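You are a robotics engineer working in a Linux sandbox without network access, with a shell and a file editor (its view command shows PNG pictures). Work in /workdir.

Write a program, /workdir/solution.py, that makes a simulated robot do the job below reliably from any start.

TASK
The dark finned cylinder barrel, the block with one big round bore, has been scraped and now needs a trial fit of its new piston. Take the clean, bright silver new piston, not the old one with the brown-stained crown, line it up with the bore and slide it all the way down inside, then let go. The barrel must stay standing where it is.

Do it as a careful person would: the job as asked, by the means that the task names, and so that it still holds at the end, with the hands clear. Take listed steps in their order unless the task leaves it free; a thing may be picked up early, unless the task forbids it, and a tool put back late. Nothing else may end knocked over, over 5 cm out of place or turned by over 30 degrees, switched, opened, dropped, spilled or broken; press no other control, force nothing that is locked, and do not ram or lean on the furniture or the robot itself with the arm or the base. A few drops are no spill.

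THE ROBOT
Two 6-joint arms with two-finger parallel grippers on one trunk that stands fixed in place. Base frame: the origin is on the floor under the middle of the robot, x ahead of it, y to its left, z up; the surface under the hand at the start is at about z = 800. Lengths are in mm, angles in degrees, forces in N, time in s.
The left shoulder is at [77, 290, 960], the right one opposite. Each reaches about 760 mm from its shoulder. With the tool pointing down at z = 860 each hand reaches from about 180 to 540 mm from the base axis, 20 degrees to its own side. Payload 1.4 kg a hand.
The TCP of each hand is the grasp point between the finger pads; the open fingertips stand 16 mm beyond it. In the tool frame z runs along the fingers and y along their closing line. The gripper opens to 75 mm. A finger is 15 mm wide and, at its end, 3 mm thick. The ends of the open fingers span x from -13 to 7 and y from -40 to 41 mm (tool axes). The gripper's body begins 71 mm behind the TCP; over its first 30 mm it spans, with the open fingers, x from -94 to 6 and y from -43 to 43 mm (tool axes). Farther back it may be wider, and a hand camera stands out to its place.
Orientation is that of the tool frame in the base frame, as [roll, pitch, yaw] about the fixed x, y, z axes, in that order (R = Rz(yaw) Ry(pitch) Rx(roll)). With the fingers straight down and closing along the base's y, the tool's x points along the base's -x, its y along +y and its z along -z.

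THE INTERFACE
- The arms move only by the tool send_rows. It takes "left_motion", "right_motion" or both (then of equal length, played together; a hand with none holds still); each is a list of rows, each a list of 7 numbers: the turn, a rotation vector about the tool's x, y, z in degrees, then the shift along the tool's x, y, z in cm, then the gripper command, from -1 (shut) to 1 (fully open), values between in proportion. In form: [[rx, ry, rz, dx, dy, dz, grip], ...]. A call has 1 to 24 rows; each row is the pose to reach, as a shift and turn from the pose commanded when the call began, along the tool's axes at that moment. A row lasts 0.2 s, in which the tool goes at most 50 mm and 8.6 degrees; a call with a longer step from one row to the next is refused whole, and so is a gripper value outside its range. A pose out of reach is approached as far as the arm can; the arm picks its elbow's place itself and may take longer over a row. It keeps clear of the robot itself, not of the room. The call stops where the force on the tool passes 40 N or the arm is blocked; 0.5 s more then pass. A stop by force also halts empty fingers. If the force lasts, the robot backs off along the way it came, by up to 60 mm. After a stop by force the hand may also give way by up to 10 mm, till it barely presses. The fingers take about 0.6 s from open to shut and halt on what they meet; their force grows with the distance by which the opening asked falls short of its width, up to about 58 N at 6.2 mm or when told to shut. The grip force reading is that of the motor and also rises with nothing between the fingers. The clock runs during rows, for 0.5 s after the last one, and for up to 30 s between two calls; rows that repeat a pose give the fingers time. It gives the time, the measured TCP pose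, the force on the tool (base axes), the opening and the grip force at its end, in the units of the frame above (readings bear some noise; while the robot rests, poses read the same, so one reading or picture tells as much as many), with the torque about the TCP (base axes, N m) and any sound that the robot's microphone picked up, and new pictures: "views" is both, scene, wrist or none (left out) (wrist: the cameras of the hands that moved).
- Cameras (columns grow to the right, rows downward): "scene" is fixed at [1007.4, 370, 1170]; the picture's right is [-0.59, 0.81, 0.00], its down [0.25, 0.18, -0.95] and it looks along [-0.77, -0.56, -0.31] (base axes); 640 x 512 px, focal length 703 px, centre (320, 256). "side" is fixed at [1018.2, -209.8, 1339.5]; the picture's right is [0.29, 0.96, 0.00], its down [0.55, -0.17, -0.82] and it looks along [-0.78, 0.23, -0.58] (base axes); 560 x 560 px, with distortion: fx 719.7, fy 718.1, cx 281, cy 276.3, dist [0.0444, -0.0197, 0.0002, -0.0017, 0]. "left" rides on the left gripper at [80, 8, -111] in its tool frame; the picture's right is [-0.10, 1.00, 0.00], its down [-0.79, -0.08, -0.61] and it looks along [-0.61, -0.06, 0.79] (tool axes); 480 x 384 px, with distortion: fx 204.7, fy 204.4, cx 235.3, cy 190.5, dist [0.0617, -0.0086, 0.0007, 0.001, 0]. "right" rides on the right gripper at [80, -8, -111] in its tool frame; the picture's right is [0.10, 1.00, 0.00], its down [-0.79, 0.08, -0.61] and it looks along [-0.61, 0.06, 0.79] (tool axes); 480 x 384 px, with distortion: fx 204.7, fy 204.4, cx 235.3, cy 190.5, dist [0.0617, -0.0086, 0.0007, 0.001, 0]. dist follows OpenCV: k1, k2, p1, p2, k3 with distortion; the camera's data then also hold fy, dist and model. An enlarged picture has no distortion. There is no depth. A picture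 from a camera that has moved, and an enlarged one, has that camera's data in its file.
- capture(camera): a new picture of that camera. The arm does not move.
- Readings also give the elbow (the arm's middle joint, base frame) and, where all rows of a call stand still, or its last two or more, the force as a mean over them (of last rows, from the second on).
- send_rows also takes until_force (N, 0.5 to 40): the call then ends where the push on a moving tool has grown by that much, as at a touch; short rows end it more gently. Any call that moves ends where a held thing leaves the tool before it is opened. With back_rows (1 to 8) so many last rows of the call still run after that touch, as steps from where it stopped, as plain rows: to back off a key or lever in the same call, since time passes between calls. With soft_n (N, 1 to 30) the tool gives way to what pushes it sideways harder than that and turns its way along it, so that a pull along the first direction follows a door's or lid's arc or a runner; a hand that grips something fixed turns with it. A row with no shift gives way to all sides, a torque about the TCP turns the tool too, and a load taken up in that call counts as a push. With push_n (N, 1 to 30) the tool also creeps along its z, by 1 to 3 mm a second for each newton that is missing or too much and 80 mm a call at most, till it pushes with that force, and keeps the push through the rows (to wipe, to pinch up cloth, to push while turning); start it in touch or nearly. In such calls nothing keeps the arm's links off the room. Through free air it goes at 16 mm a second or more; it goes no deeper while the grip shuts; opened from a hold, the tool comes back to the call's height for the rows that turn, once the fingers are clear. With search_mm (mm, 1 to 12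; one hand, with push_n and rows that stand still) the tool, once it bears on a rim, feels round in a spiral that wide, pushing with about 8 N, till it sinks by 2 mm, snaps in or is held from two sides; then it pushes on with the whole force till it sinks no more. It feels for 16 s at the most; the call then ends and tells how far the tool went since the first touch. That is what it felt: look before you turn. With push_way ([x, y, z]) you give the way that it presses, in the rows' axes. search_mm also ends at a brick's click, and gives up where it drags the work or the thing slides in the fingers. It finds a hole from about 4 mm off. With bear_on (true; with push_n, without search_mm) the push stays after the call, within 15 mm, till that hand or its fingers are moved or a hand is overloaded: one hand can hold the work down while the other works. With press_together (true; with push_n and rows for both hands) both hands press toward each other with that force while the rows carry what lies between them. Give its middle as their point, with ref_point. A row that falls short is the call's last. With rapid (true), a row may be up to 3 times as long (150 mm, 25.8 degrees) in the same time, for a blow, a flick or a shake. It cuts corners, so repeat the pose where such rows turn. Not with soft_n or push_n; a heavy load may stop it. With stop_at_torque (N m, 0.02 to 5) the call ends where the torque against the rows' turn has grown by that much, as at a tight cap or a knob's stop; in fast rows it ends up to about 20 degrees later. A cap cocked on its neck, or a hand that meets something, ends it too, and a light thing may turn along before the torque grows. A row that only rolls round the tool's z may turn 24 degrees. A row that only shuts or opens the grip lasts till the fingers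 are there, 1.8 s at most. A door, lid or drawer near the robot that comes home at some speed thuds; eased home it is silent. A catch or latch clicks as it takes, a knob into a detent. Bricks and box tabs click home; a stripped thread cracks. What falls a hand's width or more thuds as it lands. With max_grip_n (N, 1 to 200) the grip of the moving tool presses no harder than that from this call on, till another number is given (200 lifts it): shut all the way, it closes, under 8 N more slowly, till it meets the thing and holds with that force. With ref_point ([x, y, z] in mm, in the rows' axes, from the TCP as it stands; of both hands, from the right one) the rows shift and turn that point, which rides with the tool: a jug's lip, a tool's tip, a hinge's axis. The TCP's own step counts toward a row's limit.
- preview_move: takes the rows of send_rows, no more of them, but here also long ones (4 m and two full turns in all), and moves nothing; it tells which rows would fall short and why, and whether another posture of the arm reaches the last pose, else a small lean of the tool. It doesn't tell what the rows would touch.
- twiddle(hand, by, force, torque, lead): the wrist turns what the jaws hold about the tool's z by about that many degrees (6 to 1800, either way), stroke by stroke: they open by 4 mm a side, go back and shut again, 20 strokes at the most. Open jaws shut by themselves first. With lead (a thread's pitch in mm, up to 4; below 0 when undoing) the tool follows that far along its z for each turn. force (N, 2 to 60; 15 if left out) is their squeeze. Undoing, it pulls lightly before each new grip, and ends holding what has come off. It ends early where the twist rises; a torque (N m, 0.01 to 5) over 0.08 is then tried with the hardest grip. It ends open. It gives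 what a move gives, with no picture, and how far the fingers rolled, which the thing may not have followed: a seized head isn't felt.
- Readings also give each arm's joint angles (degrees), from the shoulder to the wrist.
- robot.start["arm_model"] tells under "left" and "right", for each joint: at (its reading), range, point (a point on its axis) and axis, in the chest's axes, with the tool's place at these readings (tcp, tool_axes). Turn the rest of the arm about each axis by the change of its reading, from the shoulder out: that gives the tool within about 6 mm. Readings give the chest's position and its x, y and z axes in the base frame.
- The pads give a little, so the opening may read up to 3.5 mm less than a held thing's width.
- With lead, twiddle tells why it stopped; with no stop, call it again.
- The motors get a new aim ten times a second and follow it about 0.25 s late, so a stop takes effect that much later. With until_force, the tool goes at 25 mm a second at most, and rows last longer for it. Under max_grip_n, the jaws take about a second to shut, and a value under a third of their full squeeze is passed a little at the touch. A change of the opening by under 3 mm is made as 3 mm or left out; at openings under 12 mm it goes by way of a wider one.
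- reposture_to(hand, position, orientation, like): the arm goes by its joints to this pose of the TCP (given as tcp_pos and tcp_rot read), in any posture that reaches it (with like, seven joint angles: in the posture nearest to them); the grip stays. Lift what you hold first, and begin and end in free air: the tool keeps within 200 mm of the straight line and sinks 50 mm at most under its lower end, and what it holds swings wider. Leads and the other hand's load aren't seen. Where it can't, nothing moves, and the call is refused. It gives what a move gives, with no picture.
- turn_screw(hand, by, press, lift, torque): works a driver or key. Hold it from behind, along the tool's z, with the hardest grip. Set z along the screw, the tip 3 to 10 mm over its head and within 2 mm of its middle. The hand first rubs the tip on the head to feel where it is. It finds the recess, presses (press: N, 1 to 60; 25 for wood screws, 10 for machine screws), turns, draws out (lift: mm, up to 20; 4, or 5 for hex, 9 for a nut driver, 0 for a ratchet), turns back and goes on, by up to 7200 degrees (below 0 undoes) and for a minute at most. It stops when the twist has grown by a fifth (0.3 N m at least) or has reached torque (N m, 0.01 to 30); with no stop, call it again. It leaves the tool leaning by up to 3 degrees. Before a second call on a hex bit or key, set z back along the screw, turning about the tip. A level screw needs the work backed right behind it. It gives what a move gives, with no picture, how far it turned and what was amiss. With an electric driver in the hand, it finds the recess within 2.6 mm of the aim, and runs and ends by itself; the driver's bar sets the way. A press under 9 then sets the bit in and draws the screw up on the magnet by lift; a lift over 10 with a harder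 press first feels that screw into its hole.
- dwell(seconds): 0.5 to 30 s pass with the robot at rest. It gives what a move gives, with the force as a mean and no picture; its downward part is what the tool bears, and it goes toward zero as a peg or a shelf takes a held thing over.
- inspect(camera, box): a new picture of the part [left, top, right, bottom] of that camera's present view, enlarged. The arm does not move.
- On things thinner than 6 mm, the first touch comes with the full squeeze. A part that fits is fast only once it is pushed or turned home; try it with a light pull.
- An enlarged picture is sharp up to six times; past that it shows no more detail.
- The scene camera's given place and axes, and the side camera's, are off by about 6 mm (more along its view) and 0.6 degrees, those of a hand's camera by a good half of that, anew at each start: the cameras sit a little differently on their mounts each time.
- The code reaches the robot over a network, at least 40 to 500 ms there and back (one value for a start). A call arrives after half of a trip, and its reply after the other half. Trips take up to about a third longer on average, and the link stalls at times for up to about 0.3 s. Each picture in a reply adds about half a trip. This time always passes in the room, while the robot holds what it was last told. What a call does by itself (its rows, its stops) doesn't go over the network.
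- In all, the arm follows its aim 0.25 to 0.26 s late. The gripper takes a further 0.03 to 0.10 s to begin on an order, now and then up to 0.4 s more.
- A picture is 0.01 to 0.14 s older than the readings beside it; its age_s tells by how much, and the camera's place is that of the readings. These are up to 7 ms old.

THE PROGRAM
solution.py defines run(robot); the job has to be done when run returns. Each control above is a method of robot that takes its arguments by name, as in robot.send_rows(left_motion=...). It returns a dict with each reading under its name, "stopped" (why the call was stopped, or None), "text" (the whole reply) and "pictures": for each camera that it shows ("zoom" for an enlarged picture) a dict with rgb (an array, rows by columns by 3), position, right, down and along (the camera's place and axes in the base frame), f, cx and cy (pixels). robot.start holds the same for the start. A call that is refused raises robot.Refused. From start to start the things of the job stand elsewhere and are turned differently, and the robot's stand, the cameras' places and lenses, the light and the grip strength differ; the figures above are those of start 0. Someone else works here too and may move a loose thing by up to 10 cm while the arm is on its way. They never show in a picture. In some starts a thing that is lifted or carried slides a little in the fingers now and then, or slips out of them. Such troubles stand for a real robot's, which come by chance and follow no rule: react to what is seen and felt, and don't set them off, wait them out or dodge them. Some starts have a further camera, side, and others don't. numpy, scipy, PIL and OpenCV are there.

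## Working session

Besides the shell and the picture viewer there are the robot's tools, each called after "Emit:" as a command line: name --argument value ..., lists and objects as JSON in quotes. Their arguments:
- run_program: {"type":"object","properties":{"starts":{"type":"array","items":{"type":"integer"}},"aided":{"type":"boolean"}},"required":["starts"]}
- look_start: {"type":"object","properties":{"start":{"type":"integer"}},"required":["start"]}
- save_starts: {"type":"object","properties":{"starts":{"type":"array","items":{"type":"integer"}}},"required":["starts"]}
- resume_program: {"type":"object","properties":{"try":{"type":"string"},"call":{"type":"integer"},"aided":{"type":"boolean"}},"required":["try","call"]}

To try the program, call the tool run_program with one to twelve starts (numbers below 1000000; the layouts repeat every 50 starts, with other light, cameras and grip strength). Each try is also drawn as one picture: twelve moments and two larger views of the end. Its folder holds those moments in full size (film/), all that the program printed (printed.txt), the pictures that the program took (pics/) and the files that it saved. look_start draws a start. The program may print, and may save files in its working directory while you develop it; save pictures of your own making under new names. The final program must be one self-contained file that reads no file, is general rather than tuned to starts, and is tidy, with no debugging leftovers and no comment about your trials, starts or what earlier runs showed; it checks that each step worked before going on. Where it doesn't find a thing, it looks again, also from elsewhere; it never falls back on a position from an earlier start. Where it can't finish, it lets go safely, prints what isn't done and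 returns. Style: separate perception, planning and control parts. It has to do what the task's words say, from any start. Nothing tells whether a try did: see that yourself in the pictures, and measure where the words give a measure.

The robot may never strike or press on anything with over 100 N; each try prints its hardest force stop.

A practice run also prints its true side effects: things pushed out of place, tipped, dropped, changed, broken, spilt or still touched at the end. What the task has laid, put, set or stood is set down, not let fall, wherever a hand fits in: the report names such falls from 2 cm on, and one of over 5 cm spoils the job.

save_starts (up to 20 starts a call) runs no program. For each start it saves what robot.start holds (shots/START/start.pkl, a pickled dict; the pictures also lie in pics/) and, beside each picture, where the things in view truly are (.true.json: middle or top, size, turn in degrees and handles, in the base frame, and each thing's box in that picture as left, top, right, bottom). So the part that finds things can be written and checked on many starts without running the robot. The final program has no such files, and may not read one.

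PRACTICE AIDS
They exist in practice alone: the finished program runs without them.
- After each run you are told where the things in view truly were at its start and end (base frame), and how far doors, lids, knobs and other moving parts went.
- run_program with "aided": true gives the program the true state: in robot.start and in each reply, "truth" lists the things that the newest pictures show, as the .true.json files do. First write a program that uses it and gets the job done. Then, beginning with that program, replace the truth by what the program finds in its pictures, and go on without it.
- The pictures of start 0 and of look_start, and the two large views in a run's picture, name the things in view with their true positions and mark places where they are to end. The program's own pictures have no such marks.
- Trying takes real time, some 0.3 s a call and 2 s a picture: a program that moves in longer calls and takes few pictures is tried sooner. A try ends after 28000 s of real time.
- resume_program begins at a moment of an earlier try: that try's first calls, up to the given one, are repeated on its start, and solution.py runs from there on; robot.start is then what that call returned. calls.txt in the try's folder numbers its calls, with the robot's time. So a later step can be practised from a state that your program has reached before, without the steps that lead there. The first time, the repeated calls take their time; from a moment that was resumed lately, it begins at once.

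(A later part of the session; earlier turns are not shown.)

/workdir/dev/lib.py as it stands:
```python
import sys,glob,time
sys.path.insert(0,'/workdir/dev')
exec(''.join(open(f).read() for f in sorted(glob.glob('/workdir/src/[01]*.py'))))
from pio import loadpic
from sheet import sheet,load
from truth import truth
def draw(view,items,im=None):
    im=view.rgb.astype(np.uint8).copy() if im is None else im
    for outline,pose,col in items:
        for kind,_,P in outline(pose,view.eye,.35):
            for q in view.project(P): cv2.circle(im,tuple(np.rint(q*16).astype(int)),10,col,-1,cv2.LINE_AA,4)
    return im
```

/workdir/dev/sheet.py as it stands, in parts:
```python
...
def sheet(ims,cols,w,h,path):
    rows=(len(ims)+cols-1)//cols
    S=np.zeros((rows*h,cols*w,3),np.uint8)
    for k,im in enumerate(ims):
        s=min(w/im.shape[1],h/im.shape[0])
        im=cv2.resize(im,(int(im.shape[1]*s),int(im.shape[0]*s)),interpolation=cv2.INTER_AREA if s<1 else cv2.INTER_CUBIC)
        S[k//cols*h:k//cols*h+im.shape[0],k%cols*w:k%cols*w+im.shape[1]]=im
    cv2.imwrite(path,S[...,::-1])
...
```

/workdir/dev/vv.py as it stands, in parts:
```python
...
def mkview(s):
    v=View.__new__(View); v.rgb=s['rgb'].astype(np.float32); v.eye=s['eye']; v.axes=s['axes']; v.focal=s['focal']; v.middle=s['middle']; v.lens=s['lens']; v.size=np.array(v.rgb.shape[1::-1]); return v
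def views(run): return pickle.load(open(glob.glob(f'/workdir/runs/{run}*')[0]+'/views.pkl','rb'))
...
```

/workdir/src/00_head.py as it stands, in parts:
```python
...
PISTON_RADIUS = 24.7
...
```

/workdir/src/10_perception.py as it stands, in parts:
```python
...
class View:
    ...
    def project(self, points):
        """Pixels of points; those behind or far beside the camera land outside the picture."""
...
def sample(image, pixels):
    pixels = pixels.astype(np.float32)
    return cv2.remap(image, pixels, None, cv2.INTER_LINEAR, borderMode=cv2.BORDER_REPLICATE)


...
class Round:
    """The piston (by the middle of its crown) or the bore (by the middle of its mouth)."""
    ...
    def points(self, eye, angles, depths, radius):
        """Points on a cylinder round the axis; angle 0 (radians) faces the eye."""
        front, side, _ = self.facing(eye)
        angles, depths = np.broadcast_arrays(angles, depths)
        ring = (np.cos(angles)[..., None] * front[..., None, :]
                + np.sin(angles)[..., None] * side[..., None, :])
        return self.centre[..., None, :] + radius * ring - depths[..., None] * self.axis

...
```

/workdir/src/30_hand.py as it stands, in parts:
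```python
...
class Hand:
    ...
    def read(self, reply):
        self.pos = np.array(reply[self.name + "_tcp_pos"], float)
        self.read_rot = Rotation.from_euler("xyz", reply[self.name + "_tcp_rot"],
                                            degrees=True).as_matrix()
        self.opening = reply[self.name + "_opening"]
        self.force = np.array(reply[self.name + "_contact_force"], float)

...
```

```bash
cd /workdir && python dev/vv.py 017_start1 approach,held,hover,down,turned,in 3 | cut -c1-200
```

```text
4 approach [335.9  81.7 898.4] [('piston', array([490.2, -39. , 852.8]), array([-1.3,  2.8]), 0.73)]
5 approach [372.8  69.3 877.1] [('piston', array([491.2, -35.1, 850.8]), array([-0.4,  0.2]), 0.74)]
6 approach [386.7  60.5 854.6] [('piston', array([491.5, -35.9, 850.4]), array([ 0.8, -0.5]), 0.6)]
7 held [388.   59.4 852.8] [('piston', array([491.1, -35.8, 850.6]), array([-0.2,  0.3]), 0.62)]
8 held [361.2  79.5 960.6] [('piston', array([464. , -15.8, 949. ]), array([ 2.9, -1.7]), 0.55)]
10 hover [497.9 197.2 983.4] [('piston', array([626.1, 152. , 960.1]), array([ 6.9, -1.8]), 0.59), ('bore', array([626.5, 149.9, 898.2]), array([-0., -0.]), 0.82)]
11 hover [498.4 196.2 981.7] [('piston', array([626.7, 150.9, 958.7]), array([ 6.8, -1.8]), 0.58), ('bore', array([626.3, 148.9, 898.1]), array([-0., -0.]), 0.82)]
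12 hover [498.6 195.2 969.7] [('piston', array([626.9, 149.8, 947.1]), array([ 6.2, -1.7]), 0.54), ('bore', array([625.9, 147.8, 898.1]), array([-0., -0.]), 0.78)]
13 hover [498.3 194.4 968.8] [('piston', array([628.1, 148. , 945.3]), array([ 7.7, -2. ]), 0.57), ('bore', array([625.8, 146.9, 898.4]), array([-0., -0.]), 0.76)]
14 hover [497.2 193.7 967. ] [('piston', array([625.3, 147.9, 943.7]), array([ 6.5, -1.6]), 0.58), ('bore', array([625.7, 146.5, 898.4]), array([-0.,  0.]), 0.71)]
15 down [498.7 192.2 953.8] [('piston', array([627.5, 146. , 933.8]), array([ 5.7, -1.4]), 0.57), ('bore', array([625.7, 146.5, 898.4]), array([0., 0.]), 0.0)]
16 turned [494.2 193.5 936.5] [('piston', array([624.1, 147. , 929.3]), array([ 1.2, -0.6]), 0.55), ('bore', array([625.7, 146.5, 898.4]), array([0., 0.]), 0.0)]
17 in [498.7 192.2 930.6] [('piston', array([632.5, 143.7, 929. ]), array([ 2.6, -1.2]), 0.49), ('bore', array([625.7, 146.3, 898.6]), array([-0., -0.]), 0.02)]
18 down_side [   8.3 -672.7 1890.4] [('bore', array([614.5, 138.3, 887.1]), array([0.3, 0.3]), 0.86)]
19 down_scene [1279.2  653.8 1288. ] [('bore', array([628.9, 164. , 889.5]), array([-0.4, -0.1]), 0.78)]
```

View /workdir/dev/s.png

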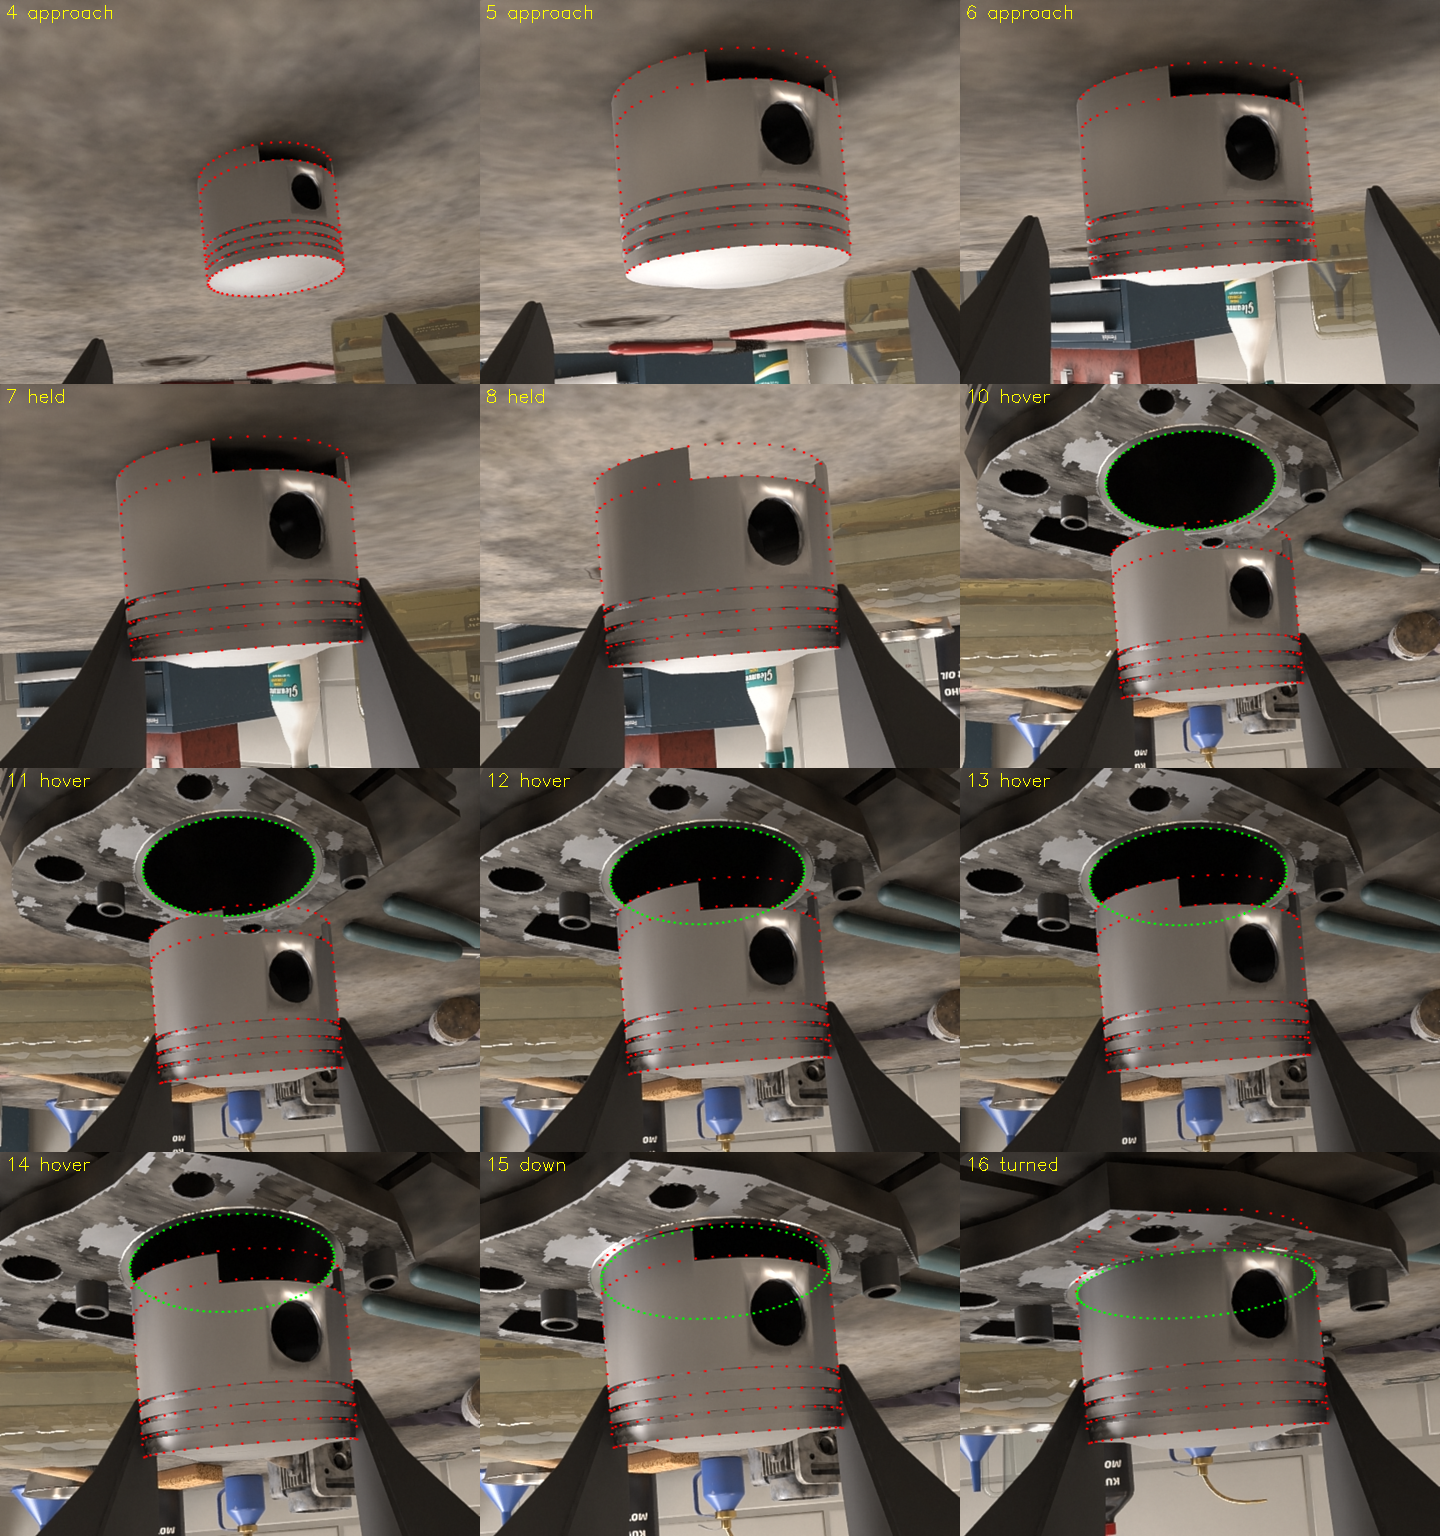

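```bash
cd /workdir && cat > dev/t8.py <<'E'
exec(open('/workdir/dev/vv.py').read().split("if __name__")[0])
ims=[]
for run,tag,k in(('017_start1','held',0),('017_start1','hover',2),('009','held',0),('011_start6','fit',2),('017_start6','hover',1),('009','approach',0)):
    s=[s for s in views(run) if s['tag']==tag][k]; v=mkview(s); p=Round(*s['piston'])
    A,D=np.meshgrid(np.linspace(-1.45,1.45,700),np.linspace(-3,42,450))
    im=sample(v.rgb,v.project(p.points(v.eye,A,D,PISTON_RADIUS))); im=np.clip(im*1.4,0,255).astype(np.uint8)
    for d in range(0,42,2): cv2.line(im,(0,30+d*10),(8+8*(d%10==0),30+d*10),(255,255,0))
    ims.append(im)
sheet(ims,2,700,450,'/workdir/dev/s.png')
E
python dev/t8.py
```

```text
(no output)
```

View /workdir/dev/s.png

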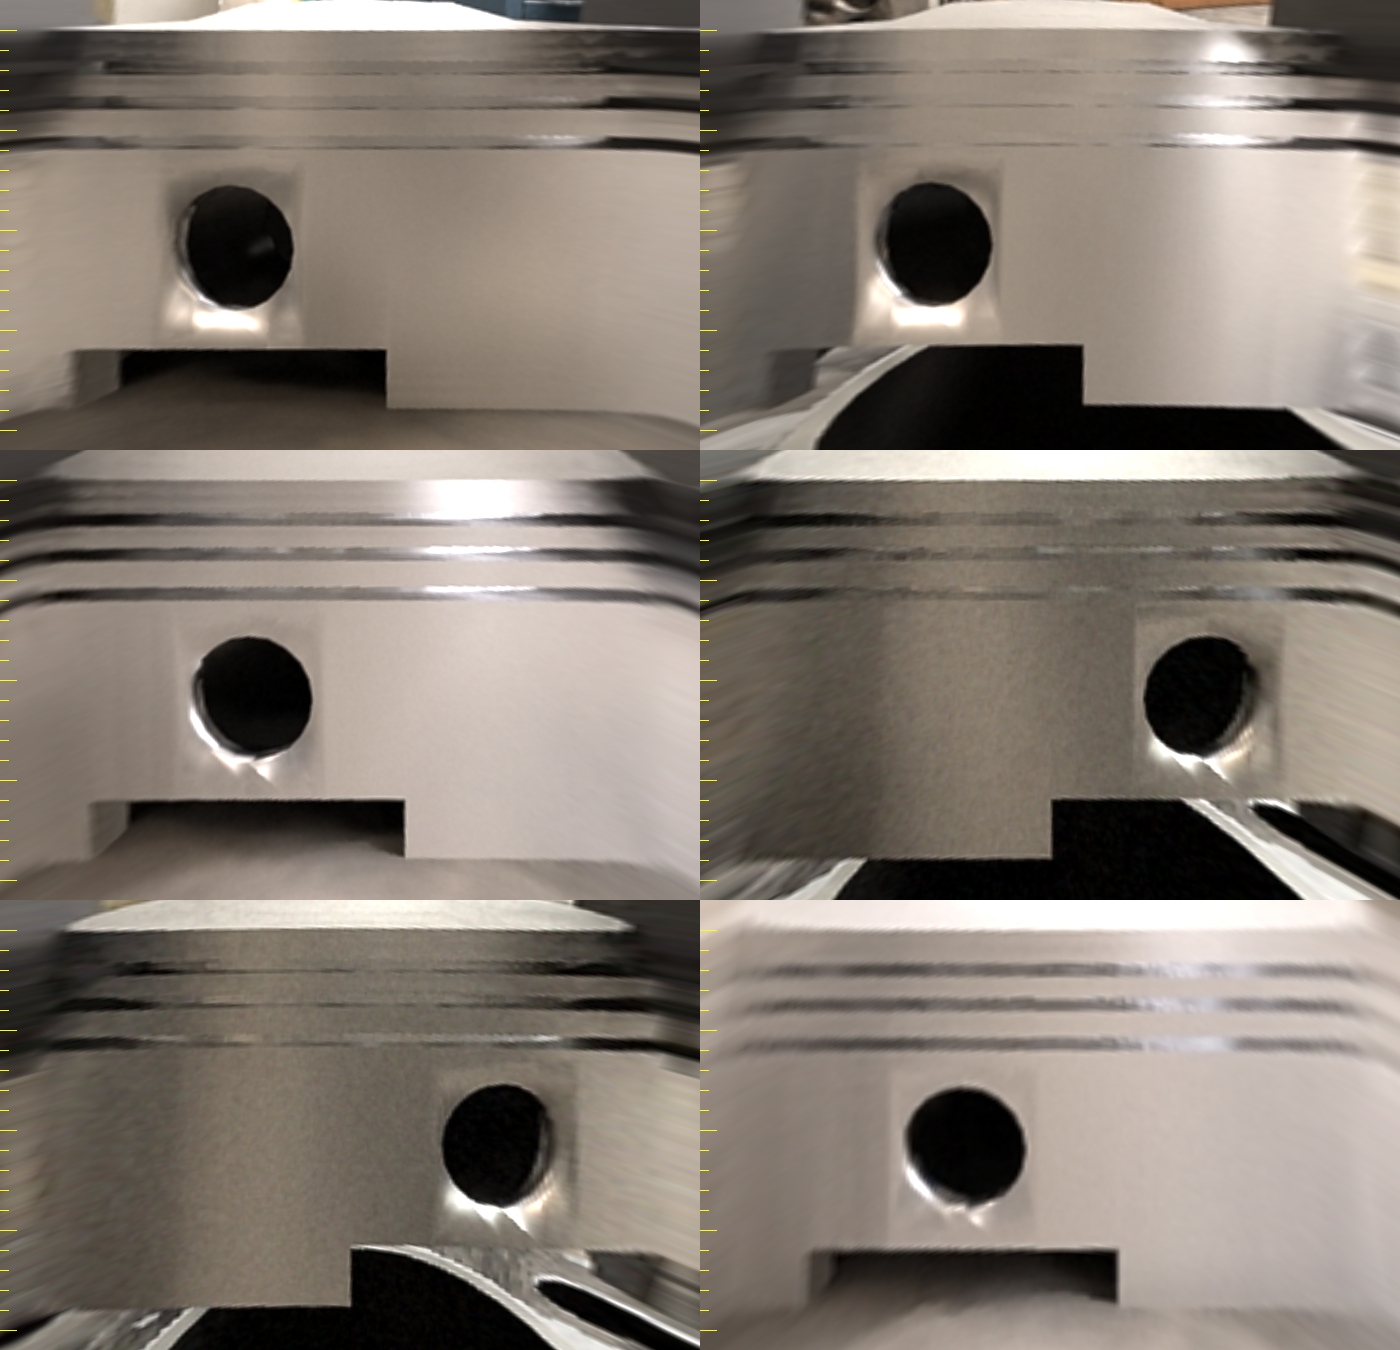

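```bash
cd /workdir && ls && ls dev src && cat src/00_head.py src/10_perception.py
```

```text
dev
pics
runs
shots
solution.py
src
start0
dev:
a.txt
b.txt
base.py
e1.py
e2.py
e3.py
e4.py
e5.py
jt.py
kin.py
lib.py
m1.py
m10.py
m4.py
m5.py
m6.py
m7.py
m8.py
m9.py
ms.py
pio.py
s.png
s1.png
sheet.py
t1.py
t2.py
t3.py
t4.py
t5.py
t6.py
t7.py
t8.py
truth.py
vv.py

src:
00_head.py
10_perception.py
20_planning.py
30_hand.py
"""Trial fit of the new piston in the cylinder barrel.

Lengths are in mm, angles in degrees, forces in N; places are in the base frame.
"""
import copy
from dataclasses import dataclass

import cv2
import numpy as np
from scipy.ndimage import uniform_filter1d
from scipy.spatial.transform import Rotation

UP = np.array([0.0, 0.0, 1.0])

BENCH_Z = 800.0
PISTON_RADIUS = 24.7
CROWN_RADIUS = 24.6
PISTON_HEIGHT = 38.0            # crown's edge to skirt's end
NOTCH_DEPTH = 32.0              # crown's edge to the notches in the skirt
RING_DEPTHS = (4.0, 7.5, 11.5)
BORE_RADIUS = 25.0
BARREL_HEIGHT = 88.0
CROWN_Z = BENCH_Z + PISTON_HEIGHT
DECK_Z = BENCH_Z + BARREL_HEIGHT
WORK_X, WORK_Y = (330.0, 820.0), (-380.0, 380.0)    # the part of the bench that is searched

# A fingertip's outline in tool axes, y counted from the pad's face.
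FINGER_EDGES = (((5.3, 6.5, -4.0), (5.3, 3.3, 15.0)),
                ((5.3, 2.8, 16.0), (5.3, 0.8, 16.0)),
                ((3.0, 0.0, 15.8), (-3.8, 0.0, 14.4)),
                ((-4.5, 0.0, 14.0), (-14.0, 0.0, 5.0)))

GOOD_FIT = 0.58
FAIR_FIT = 0.42


def unit(v):
    return v / np.linalg.norm(v, axis=-1, keepdims=True)


def flat(v):
    return v * [1.0, 1.0, 0.0]


def turn_matrix(rotation_vector):
    return Rotation.from_rotvec(rotation_vector, degrees=True).as_matrix()


def turn_vector(matrix):
    return Rotation.from_matrix(matrix).as_rotvec(degrees=True)


def turn_between(a, b):
    """The shortest rotation vector that takes the unit vector a to b."""
    normal = np.cross(a, b)
    sine = np.linalg.norm(normal)
    return normal / max(sine, 1e-9) * np.degrees(np.arctan2(sine, a @ b))


def angle_between(a, b):
    return np.linalg.norm(turn_between(a, b))


# ---------------------------------------------------------------- perception

class View:
    """A picture together with its camera."""

    def __init__(self, picture):
        self.rgb = np.asarray(picture["rgb"], np.float32)
        self.eye = np.array(picture["position"], float)
        self.axes = np.array([picture[k] for k in ("right", "down", "along")], float)
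        self.focal = np.array([picture["f"], picture.get("fy", picture["f"])], float)
        self.middle = np.array([picture["cx"], picture["cy"]], float)
        self.lens = np.array(picture.get("dist", np.zeros(5)), float)
        self.size = np.array(self.rgb.shape[1::-1])

    def project(self, points):
        """Pixels of points; those behind or far beside the camera land outside the picture."""
        local = (points - self.eye) @ self.axes.T
        depth = np.maximum(local[..., 2], 1e-3)
        x, y = np.clip(local[..., 0] / depth, -2, 2), np.clip(local[..., 1] / depth, -2, 2)
        if self.lens.any():
            k1, k2, p1, p2, k3 = self.lens
            r2 = x * x + y * y
            gain = 1 + r2 * (k1 + r2 * (k2 + r2 * k3))
            x, y = (x * gain + 2 * p1 * x * y + p2 * (r2 + 2 * x * x),
                    y * gain + 2 * p2 * x * y + p1 * (r2 + 2 * y * y))
        return np.stack([x, y], -1) * self.focal + self.middle

    def shows(self, pixels):
        return np.all((pixels >= 1) & (pixels <= self.size - 2), axis=-1)

    def scale_at(self, point):
        """Pixels to a mm."""
        return self.focal[0] / np.maximum((point - self.eye) @ self.axes[2], 1.0)

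    def placed(self, eye, axes):
        """The same picture and lens with the camera at another place."""
        view = copy.copy(self)
        view.eye, view.axes = eye, axes
        return view

    def box_round(self, point, span):
        """The part of the picture that shows `span` mm round a point, or None."""
        middle = self.project(point)
        if not self.shows(middle):
            return None
        half = np.minimum(self.size / 2, self.size / self.size[1] * span / 2 * self.scale_at(point))
        middle = np.clip(middle, half, self.size - half)
        return [int(round(v)) for v in (*(middle - half), *(middle + half))]


def sample(image, pixels):
    pixels = pixels.astype(np.float32)
    return cv2.remap(image, pixels, None, cv2.INTER_LINEAR, borderMode=cv2.BORDER_REPLICATE)


def lookup(image, pixels, *layer):
    columns = np.clip(np.rint(pixels[..., 0]), 0, image.shape[1] - 1).astype(int)
    rows = np.clip(np.rint(pixels[..., 1]), 0, image.shape[0] - 1).astype(int)
    return image[(rows, columns, *layer)]


def curve_normals(pixels):
    tangent = np.gradient(pixels, axis=-2) + 1e-9
    return unit(tangent[..., ::-1] * [-1, 1])


@dataclass
class Round:
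    """The piston (by the middle of its crown) or the bore (by the middle of its mouth)."""
    centre: np.ndarray
    axis: np.ndarray
    quality: float = 0.0

    def facing(self, eye):
        """Two directions across the axis, the first toward the eye, and the eye's distance."""
        toward = eye - self.centre
        toward = toward - (toward @ self.axis)[..., None] * self.axis
        return unit(toward), np.cross(self.axis, unit(toward)), np.linalg.norm(toward, axis=-1)

    def points(self, eye, angles, depths, radius):
        """Points on a cylinder round the axis; angle 0 (radians) faces the eye."""
        front, side, _ = self.facing(eye)
        angles, depths = np.broadcast_arrays(angles, depths)
        ring = (np.cos(angles)[..., None] * front[..., None, :]
                + np.sin(angles)[..., None] * side[..., None, :])
        return self.centre[..., None, :] + radius * ring - depths[..., None] * self.axis

    def nudged(self, step, eye):
        front, side, _ = self.facing(eye)
        axis = unit(self.axis + np.radians(step[3]) * front + np.radians(step[4]) * side)
        return Round(self.centre + step[:3], axis)


def piston_outline(piston, eye, density):
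    """The piston's visible curves, as (kind, weight in the quality, points)."""
    def arc(start, end, depth, radius=PISTON_RADIUS):
        count = max(3, int(abs(end - start) * radius * density))
        return piston.points(eye, np.linspace(start, end, count), depth, radius)

    limb = np.arccos(PISTON_RADIUS / np.maximum(piston.facing(eye)[2], 26.0))[..., None]
    height = unit(eye - np.mean(np.atleast_2d(piston.centre), axis=0)) @ piston.axis
    flank = np.linspace(3.0, NOTCH_DEPTH - 1, max(3, int(36 * density)))
    curves = [("edge", 1.0, piston.points(eye, side * limb, flank, PISTON_RADIUS))
              for side in (-1, 1)]
    curves.append(("edge", 1.0, arc(-1.3, 1.3, 0.0, CROWN_RADIUS)))
    if height > 0.2:
        curves.append(("edge", 1.0, arc(1.5, 2 * np.pi - 1.5, 0.0, CROWN_RADIUS)))
    curves += [("edge", 0.5, arc(-1.25, 1.25, depth)) for depth in (NOTCH_DEPTH, PISTON_HEIGHT)]
    curves += [("line", 1.0, arc(-1.25, 1.25, depth)) for depth in RING_DEPTHS]
    return curves


def bore_outline(bore, eye, density):
    angles = np.linspace(-np.pi, np.pi, int(240 * density), endpoint=False)
    return [("rim", 1.0, bore.points(eye, angles, 0.0, BORE_RADIUS))]


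def finger_outline(rot, opening):
    """The outline of the fingertips as their own camera sees it, for a TCP given as a Round."""
    def outline(tcp, eye, density):
        curves = []
        for side in (-1, 1):
            for start, end in FINGER_EDGES:
                count = max(3, int(1.5 * density * np.linalg.norm(np.subtract(end, start))))
                edge = (np.linspace(start, end, count) + [0, opening / 2, 0]) * [1, side, 1]
                curves.append(("rim", 1.0, tcp.centre[..., None, :] + edge[::side] @ rot.T))
        return curves
    return outline


def piston_mask(view, piston, margin=1.0):
    """Nonzero where the piston hides what lies behind it."""
    angles = np.linspace(-np.pi, np.pi, 60)
    ends = [piston.points(view.eye, angles, depth, PISTON_RADIUS + margin)
            for depth in (-margin, PISTON_HEIGHT + margin)]
    hull = cv2.convexHull(np.rint(view.project(np.vstack(ends))).astype(np.int32))
    return cv2.fillConvexPoly(np.zeros(view.rgb.shape[:2], np.uint8), hull, 1)


def match_curve(view, image, kind, points, reach, hidden):
    """Seeks a curve in the picture, within `reach` mm to either side of where it is expected.

    Gives its pixels, normals, the offsets found (px) and how clear each is (0 to 1).
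    """
    pixels = view.project(points)
    normals = curve_normals(pixels)
    scale = float(np.mean(view.scale_at(points)))
    step = max(0.5, reach * scale / 12)
    half = max(1, round((1.1 * scale if kind == "line" else max(1.0, 0.3 * scale)) / step))
    count = int(np.ceil(reach * scale / step)) + 1
    offsets = np.arange(-count - half, count + half + 1) * step
    profile = sample(image, pixels[:, None] + offsets[:, None] * normals[:, None])
    profile = uniform_filter1d(profile, 3 if kind == "rim" else 5, axis=0, mode="nearest")
    inner, between, outer = profile[:, :-2 * half], profile[:, half:-half], profile[:, 2 * half:]
    level = (inner + outer).mean(-1) / 2
    if kind == "line":
        response = (np.minimum(inner, outer) + (inner + outer) / 2 - 2 * between).mean(-1) / 2
        clarity = response / (0.06 * level + 2)
    elif kind == "rim":
        response = (outer - inner).mean(-1)
        clarity = response / (0.5 * level + 4)
    else:
        response = np.sqrt(((outer - inner) ** 2).mean(-1))
        clarity = response / (0.06 * level + 2)
    offsets = offsets[half:-half]
    peak = (response[:, 1:-1] >= response[:, :-2]) & (response[:, 1:-1] > response[:, 2:])
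    clarity = np.where(peak, np.maximum(clarity[:, 1:-1], 0), 0)
    nearness = np.exp(-0.5 * (offsets[1:-1] / (0.7 * reach * scale)) ** 2)
    best = np.argmax(np.sqrt(clarity) * nearness, axis=1)
    rows = np.arange(len(best))
    before, at, after = (response[rows, best + k] for k in range(3))
    shift = 0.5 * (before - after) / np.minimum(before - 2 * at + after, -1e-6)
    clarity = clarity[rows, best] ** 2
    seen = view.shows(pixels)
    if hidden is not None:
        seen &= lookup(hidden, pixels) == 0
    return (pixels, normals, offsets[best + 1] + step * np.clip(shift, -1, 1),
            clarity / (1 + clarity), seen)


def fit(view, outline, guess, hidden=None, sway=6.0, slack=100.0,
        reaches=(3, 3, 2, 2, 1.4, 1.0, 0.7, 0.7)):
    """Draws a guess onto the edges in the picture.

    `sway` is how far the guess's axis may be off, `slack` how far its centre.
    """
    scale = view.scale_at(guess.centre)
    image = cv2.GaussianBlur(view.rgb, (0, 0), max(0.6, 0.18 * scale))
    pose = guess
    for reach in reaches:
        curves = outline(pose, view.eye, 0.8)
        matches = [match_curve(view, image, kind, points, max(reach, 1.5 / scale), hidden)
                   for kind, _, points in curves]
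        pixels, normals, offsets, clarity, seen = map(np.concatenate, zip(*matches))
        slopes = []
        for step in np.eye(5) * 0.01:
            moved = outline(pose.nudged(step, view.eye), view.eye, 0.8)
            moved = np.concatenate([points for _, _, points in moved])
            if len(moved) != len(pixels):
                return Round(pose.centre, pose.axis)
            slopes.append(((view.project(moved) - pixels) * normals).sum(1) / 0.01)
        slopes, misses = np.array(slopes).T / scale, offsets / scale
        front, side, _ = pose.facing(view.eye)
        lean = np.degrees([(guess.axis - pose.axis) @ front, (guess.axis - pose.axis) @ side])
        spread = max(0.3 * reach, 0.5 / scale)
        damping = np.diag((3 * spread / np.array([slack] * 3 + [sway] * 2)) ** 2)
        pull = damping @ np.r_[guess.centre - pose.centre, lean]
        step = np.zeros(5)
        for width in (3, 2, 1, 1, 1):
            weights = seen * clarity / (1 + ((misses - slopes @ step) / (width * spread)) ** 2) ** 2
            step = np.linalg.solve(slopes.T * weights @ slopes + damping,
                                   slopes.T * weights @ misses + pull)
        pose = pose.nudged(step, view.eye)
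        if not 0.6 < view.scale_at(pose.centre) / scale < 1.6:
            return Round(guess.centre, guess.axis)
    share = seen * np.concatenate([np.full(len(points), weight) for _, weight, points in curves])
    agreement = clarity * np.exp(-0.5 * ((misses - slopes @ step) / spread) ** 2)
    pose.quality = float(agreement @ (share > 0) / max(share.sum(), 0.3 * len(share)))
    return pose


def edge_maps(view, scale, tolerance):
    """How clear an edge runs near each pixel, for 16 directions of rising brightness."""
    grey = cv2.GaussianBlur(view.rgb.mean(2), (0, 0), max(0.6, 0.35 * scale))
    gy, gx = np.gradient(grey * max(1.0, 0.6 * scale))
    contrast = np.hypot(gx, gy) / (0.03 * grey + 1.5)
    strength = contrast ** 2 / (1 + contrast ** 2)
    direction = np.arctan2(gy, gx)
    width = 2 * max(1, round(tolerance * scale)) + 1
    disc = cv2.getStructuringElement(cv2.MORPH_ELLIPSE, (width, width))
    layers = [strength * np.maximum(np.cos(direction - k * np.pi / 8), 0) ** 8 for k in range(16)]
    layers = [cv2.blur(cv2.dilate(layer.astype(np.float32), disc), (3, 3)) for layer in layers]
    return grey, np.stack(layers, -1)


def edge_support(view, maps, kind, points):
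    """For each of many placings of a curve, how well the edges run along it."""
    pixels = view.project(points)
    normals = curve_normals(pixels)
    way = np.rint(np.arctan2(normals[..., 1], normals[..., 0]) * 8 / np.pi).astype(int)
    along, against, left, right = (lookup(maps, pixels, (way + k) % 16) for k in (0, 8, 4, 12))
    if kind == "edge":
        along = np.maximum(along, against)
    elif kind == "line":
        along = (along + against) / 2
    elif kind == "rim":
        along = along - 0.3 * against
    return (along - 0.5 * np.maximum(left, right)) * view.shows(pixels), pixels


def piston_scores(view, grey, maps, placings):
    curves = piston_outline(placings, view.eye, 0.16)
    weights = (1.5, 1.5) + tuple(weight for _, weight, _ in curves[2:])
    support = sum(weight * edge_support(view, maps, kind, points)[0].mean(1)
                  for weight, (kind, _, points) in zip(weights, curves)) / sum(weights)
    skirt = placings.points(view.eye, np.tile(np.linspace(-1.1, 1.1, 6), 2),
                            np.repeat([16.0, 28.0], 6), PISTON_RADIUS)
    crown = placings.points(view.eye, np.linspace(-1.5, 1.5, 8), 0.0, 12.0)
    for points in (skirt, crown):
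        colour = np.median(lookup(view.rgb, view.project(points)), axis=1)
        brightness = colour.mean(1) / np.percentile(grey, 70)
        tint = np.ptp(colour, axis=1) / (colour.max(1) + 1)
        support -= np.maximum(0.5 - brightness, 0) + np.maximum(tint - 0.25, 0)
    return support


def bore_scores(view, grey, maps, placings, hidden=None):
    (kind, _, points), = bore_outline(placings, view.eye, 0.15)
    support, pixels = edge_support(view, maps, kind, points)
    angles = np.linspace(-np.pi, np.pi, 16, endpoint=False)
    inside = view.project(placings.points(view.eye, angles, 0.0, np.tile([[19.0], [9.0]], (8, 1))))
    dark = np.clip(1.5 - 4 * lookup(grey, inside) / np.percentile(grey, 70), 0, 1)
    open_rim = 1.0 if hidden is None else lookup(hidden, pixels) == 0
    open_inside = 1.0 if hidden is None else lookup(hidden, inside) == 0
    return (support * open_rim).mean(1) - ((1 - dark) * open_inside).mean(1)


class Placer:
    """Ranks many possible places of a thing by the edges in one picture."""

    def __init__(self, view, scores, near, tolerance):
        self.view, self.scores, self.tolerance = view, scores, tolerance
        self.grey, self.maps = edge_maps(view, float(view.scale_at(near)), tolerance)

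    def best(self, centres, axis, count):
        """The best few centres, no two of them alike in the picture."""
        view = self.view
        centres = centres[view.shows(view.project(centres))]
        if not len(centres):
            return []
        values = np.concatenate([self.scores(view, self.grey, self.maps, Round(part, axis))
                                 for part in np.array_split(centres, len(centres) // 4000 + 1)])
        pixels, scales = view.project(centres), view.scale_at(centres)
        found = []
        while len(found) < count and np.isfinite(values.max()):
            k = np.argmax(values)
            found.append(Round(centres[k], axis, float(values[k])))
            alike = np.linalg.norm(pixels - pixels[k], axis=1) < 8 * self.tolerance * scales[k]
            values[alike] = -np.inf
        return found


def bench_grid(height, step=2.5):
    x, y = np.meshgrid(np.arange(*WORK_X, step), np.arange(*WORK_Y, step))
    return np.column_stack([x.ravel(), y.ravel(), np.full(x.size, height)])


def sight_grid(view, centre, across, along, step=2.0, ratio=1.045):
    """Centres round a guess: `across` mm beside the line of sight, `along` mm on it."""
    distance = np.linalg.norm(centre - view.eye)
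    sight = (centre - view.eye) / distance
    side = unit(np.cross(sight, view.axes[1]))
    offsets = np.arange(-across, across + step / 2, step)
    a, b = (v.reshape(-1, 1) for v in np.meshgrid(offsets, offsets))
    rays = unit(distance * sight + a * side + b * np.cross(sight, side))
    count = int(round(along / distance / (ratio - 1)))
    return np.concatenate([view.eye + rays * distance * ratio ** k
                           for k in range(-count, count + 1)])


def best_of(fits):
    return max(fits, key=lambda found: found.quality)


def find(view, outline, scores, guess, spread, sway, hidden=None):
    """The best fit near a guess, sought ever more widely till one is good."""
    best = fit(view, outline, guess, hidden, sway)
    if best.quality > GOOD_FIT:
        return best
    placer = Placer(view, scores, guess.centre, 1.2)
    placings = placer.best(sight_grid(view, guess.centre, spread, spread), guess.axis, 3)
    best = best_of([best] + [fit(view, outline, placing, hidden, sway) for placing in placings])
    for placing in placings[:2]:
        if best.quality > GOOD_FIT:
            break
        nearby = sight_grid(view, placing.centre, 6, 0.06 * np.linalg.norm(guess.centre - view.eye))
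        leans = [guess.nudged([0, 0, 0, a * sway, b * sway], view.eye).axis
                 for a in (-0.7, 0, 0.7) for b in (-0.7, 0, 0.7)]
        leaning = [found for axis in leans for found in placer.best(nearby, axis, 1)]
        leaning.sort(key=lambda found: -found.quality)
        best = best_of([best] + [fit(view, outline, found, hidden, sway) for found in leaning[:3]])
    return best


def find_piston(view, guess, spread, sway):
    best = find(view, piston_outline, piston_scores, guess, spread, sway)
    ring_pitch = np.mean(np.diff(RING_DEPTHS)) * best.axis
    if best.quality < GOOD_FIT:
        shifted = [Round(best.centre + k * ring_pitch, best.axis) for k in (-1, 1)]
        best = best_of([best] + [fit(view, piston_outline, each, sway=sway) for each in shifted])
    return best


def find_bore(view, guess, spread, sway, piston=None):
    """A piston may hide a part of the bore."""
    hidden = None if piston is None else piston_mask(view, piston)
    return find(view, bore_outline, lambda *args: bore_scores(*args, hidden), guess, spread, sway,
                hidden)


def find_fingers(view, pos, rot, opening):
    """Where the TCP lies by the fingertips in the hand's own picture."""
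    outline = finger_outline(rot, opening)

    def scores(view, grey, maps, placings):
        return np.mean([edge_support(view, maps, kind, points)[0].mean(1)
                        for kind, _, points in outline(placings, view.eye, 0.3)], axis=0)

    centres = sight_grid(view, pos, 14, 18, step=1.0, ratio=1.015)
    placings = Placer(view, scores, pos, 0.5).best(centres, rot[:, 2], 2)
    return best_of([fit(view, outline, placing, reaches=(2, 1.4, 1.0, 0.7, 0.7))
                    for placing in placings])
```

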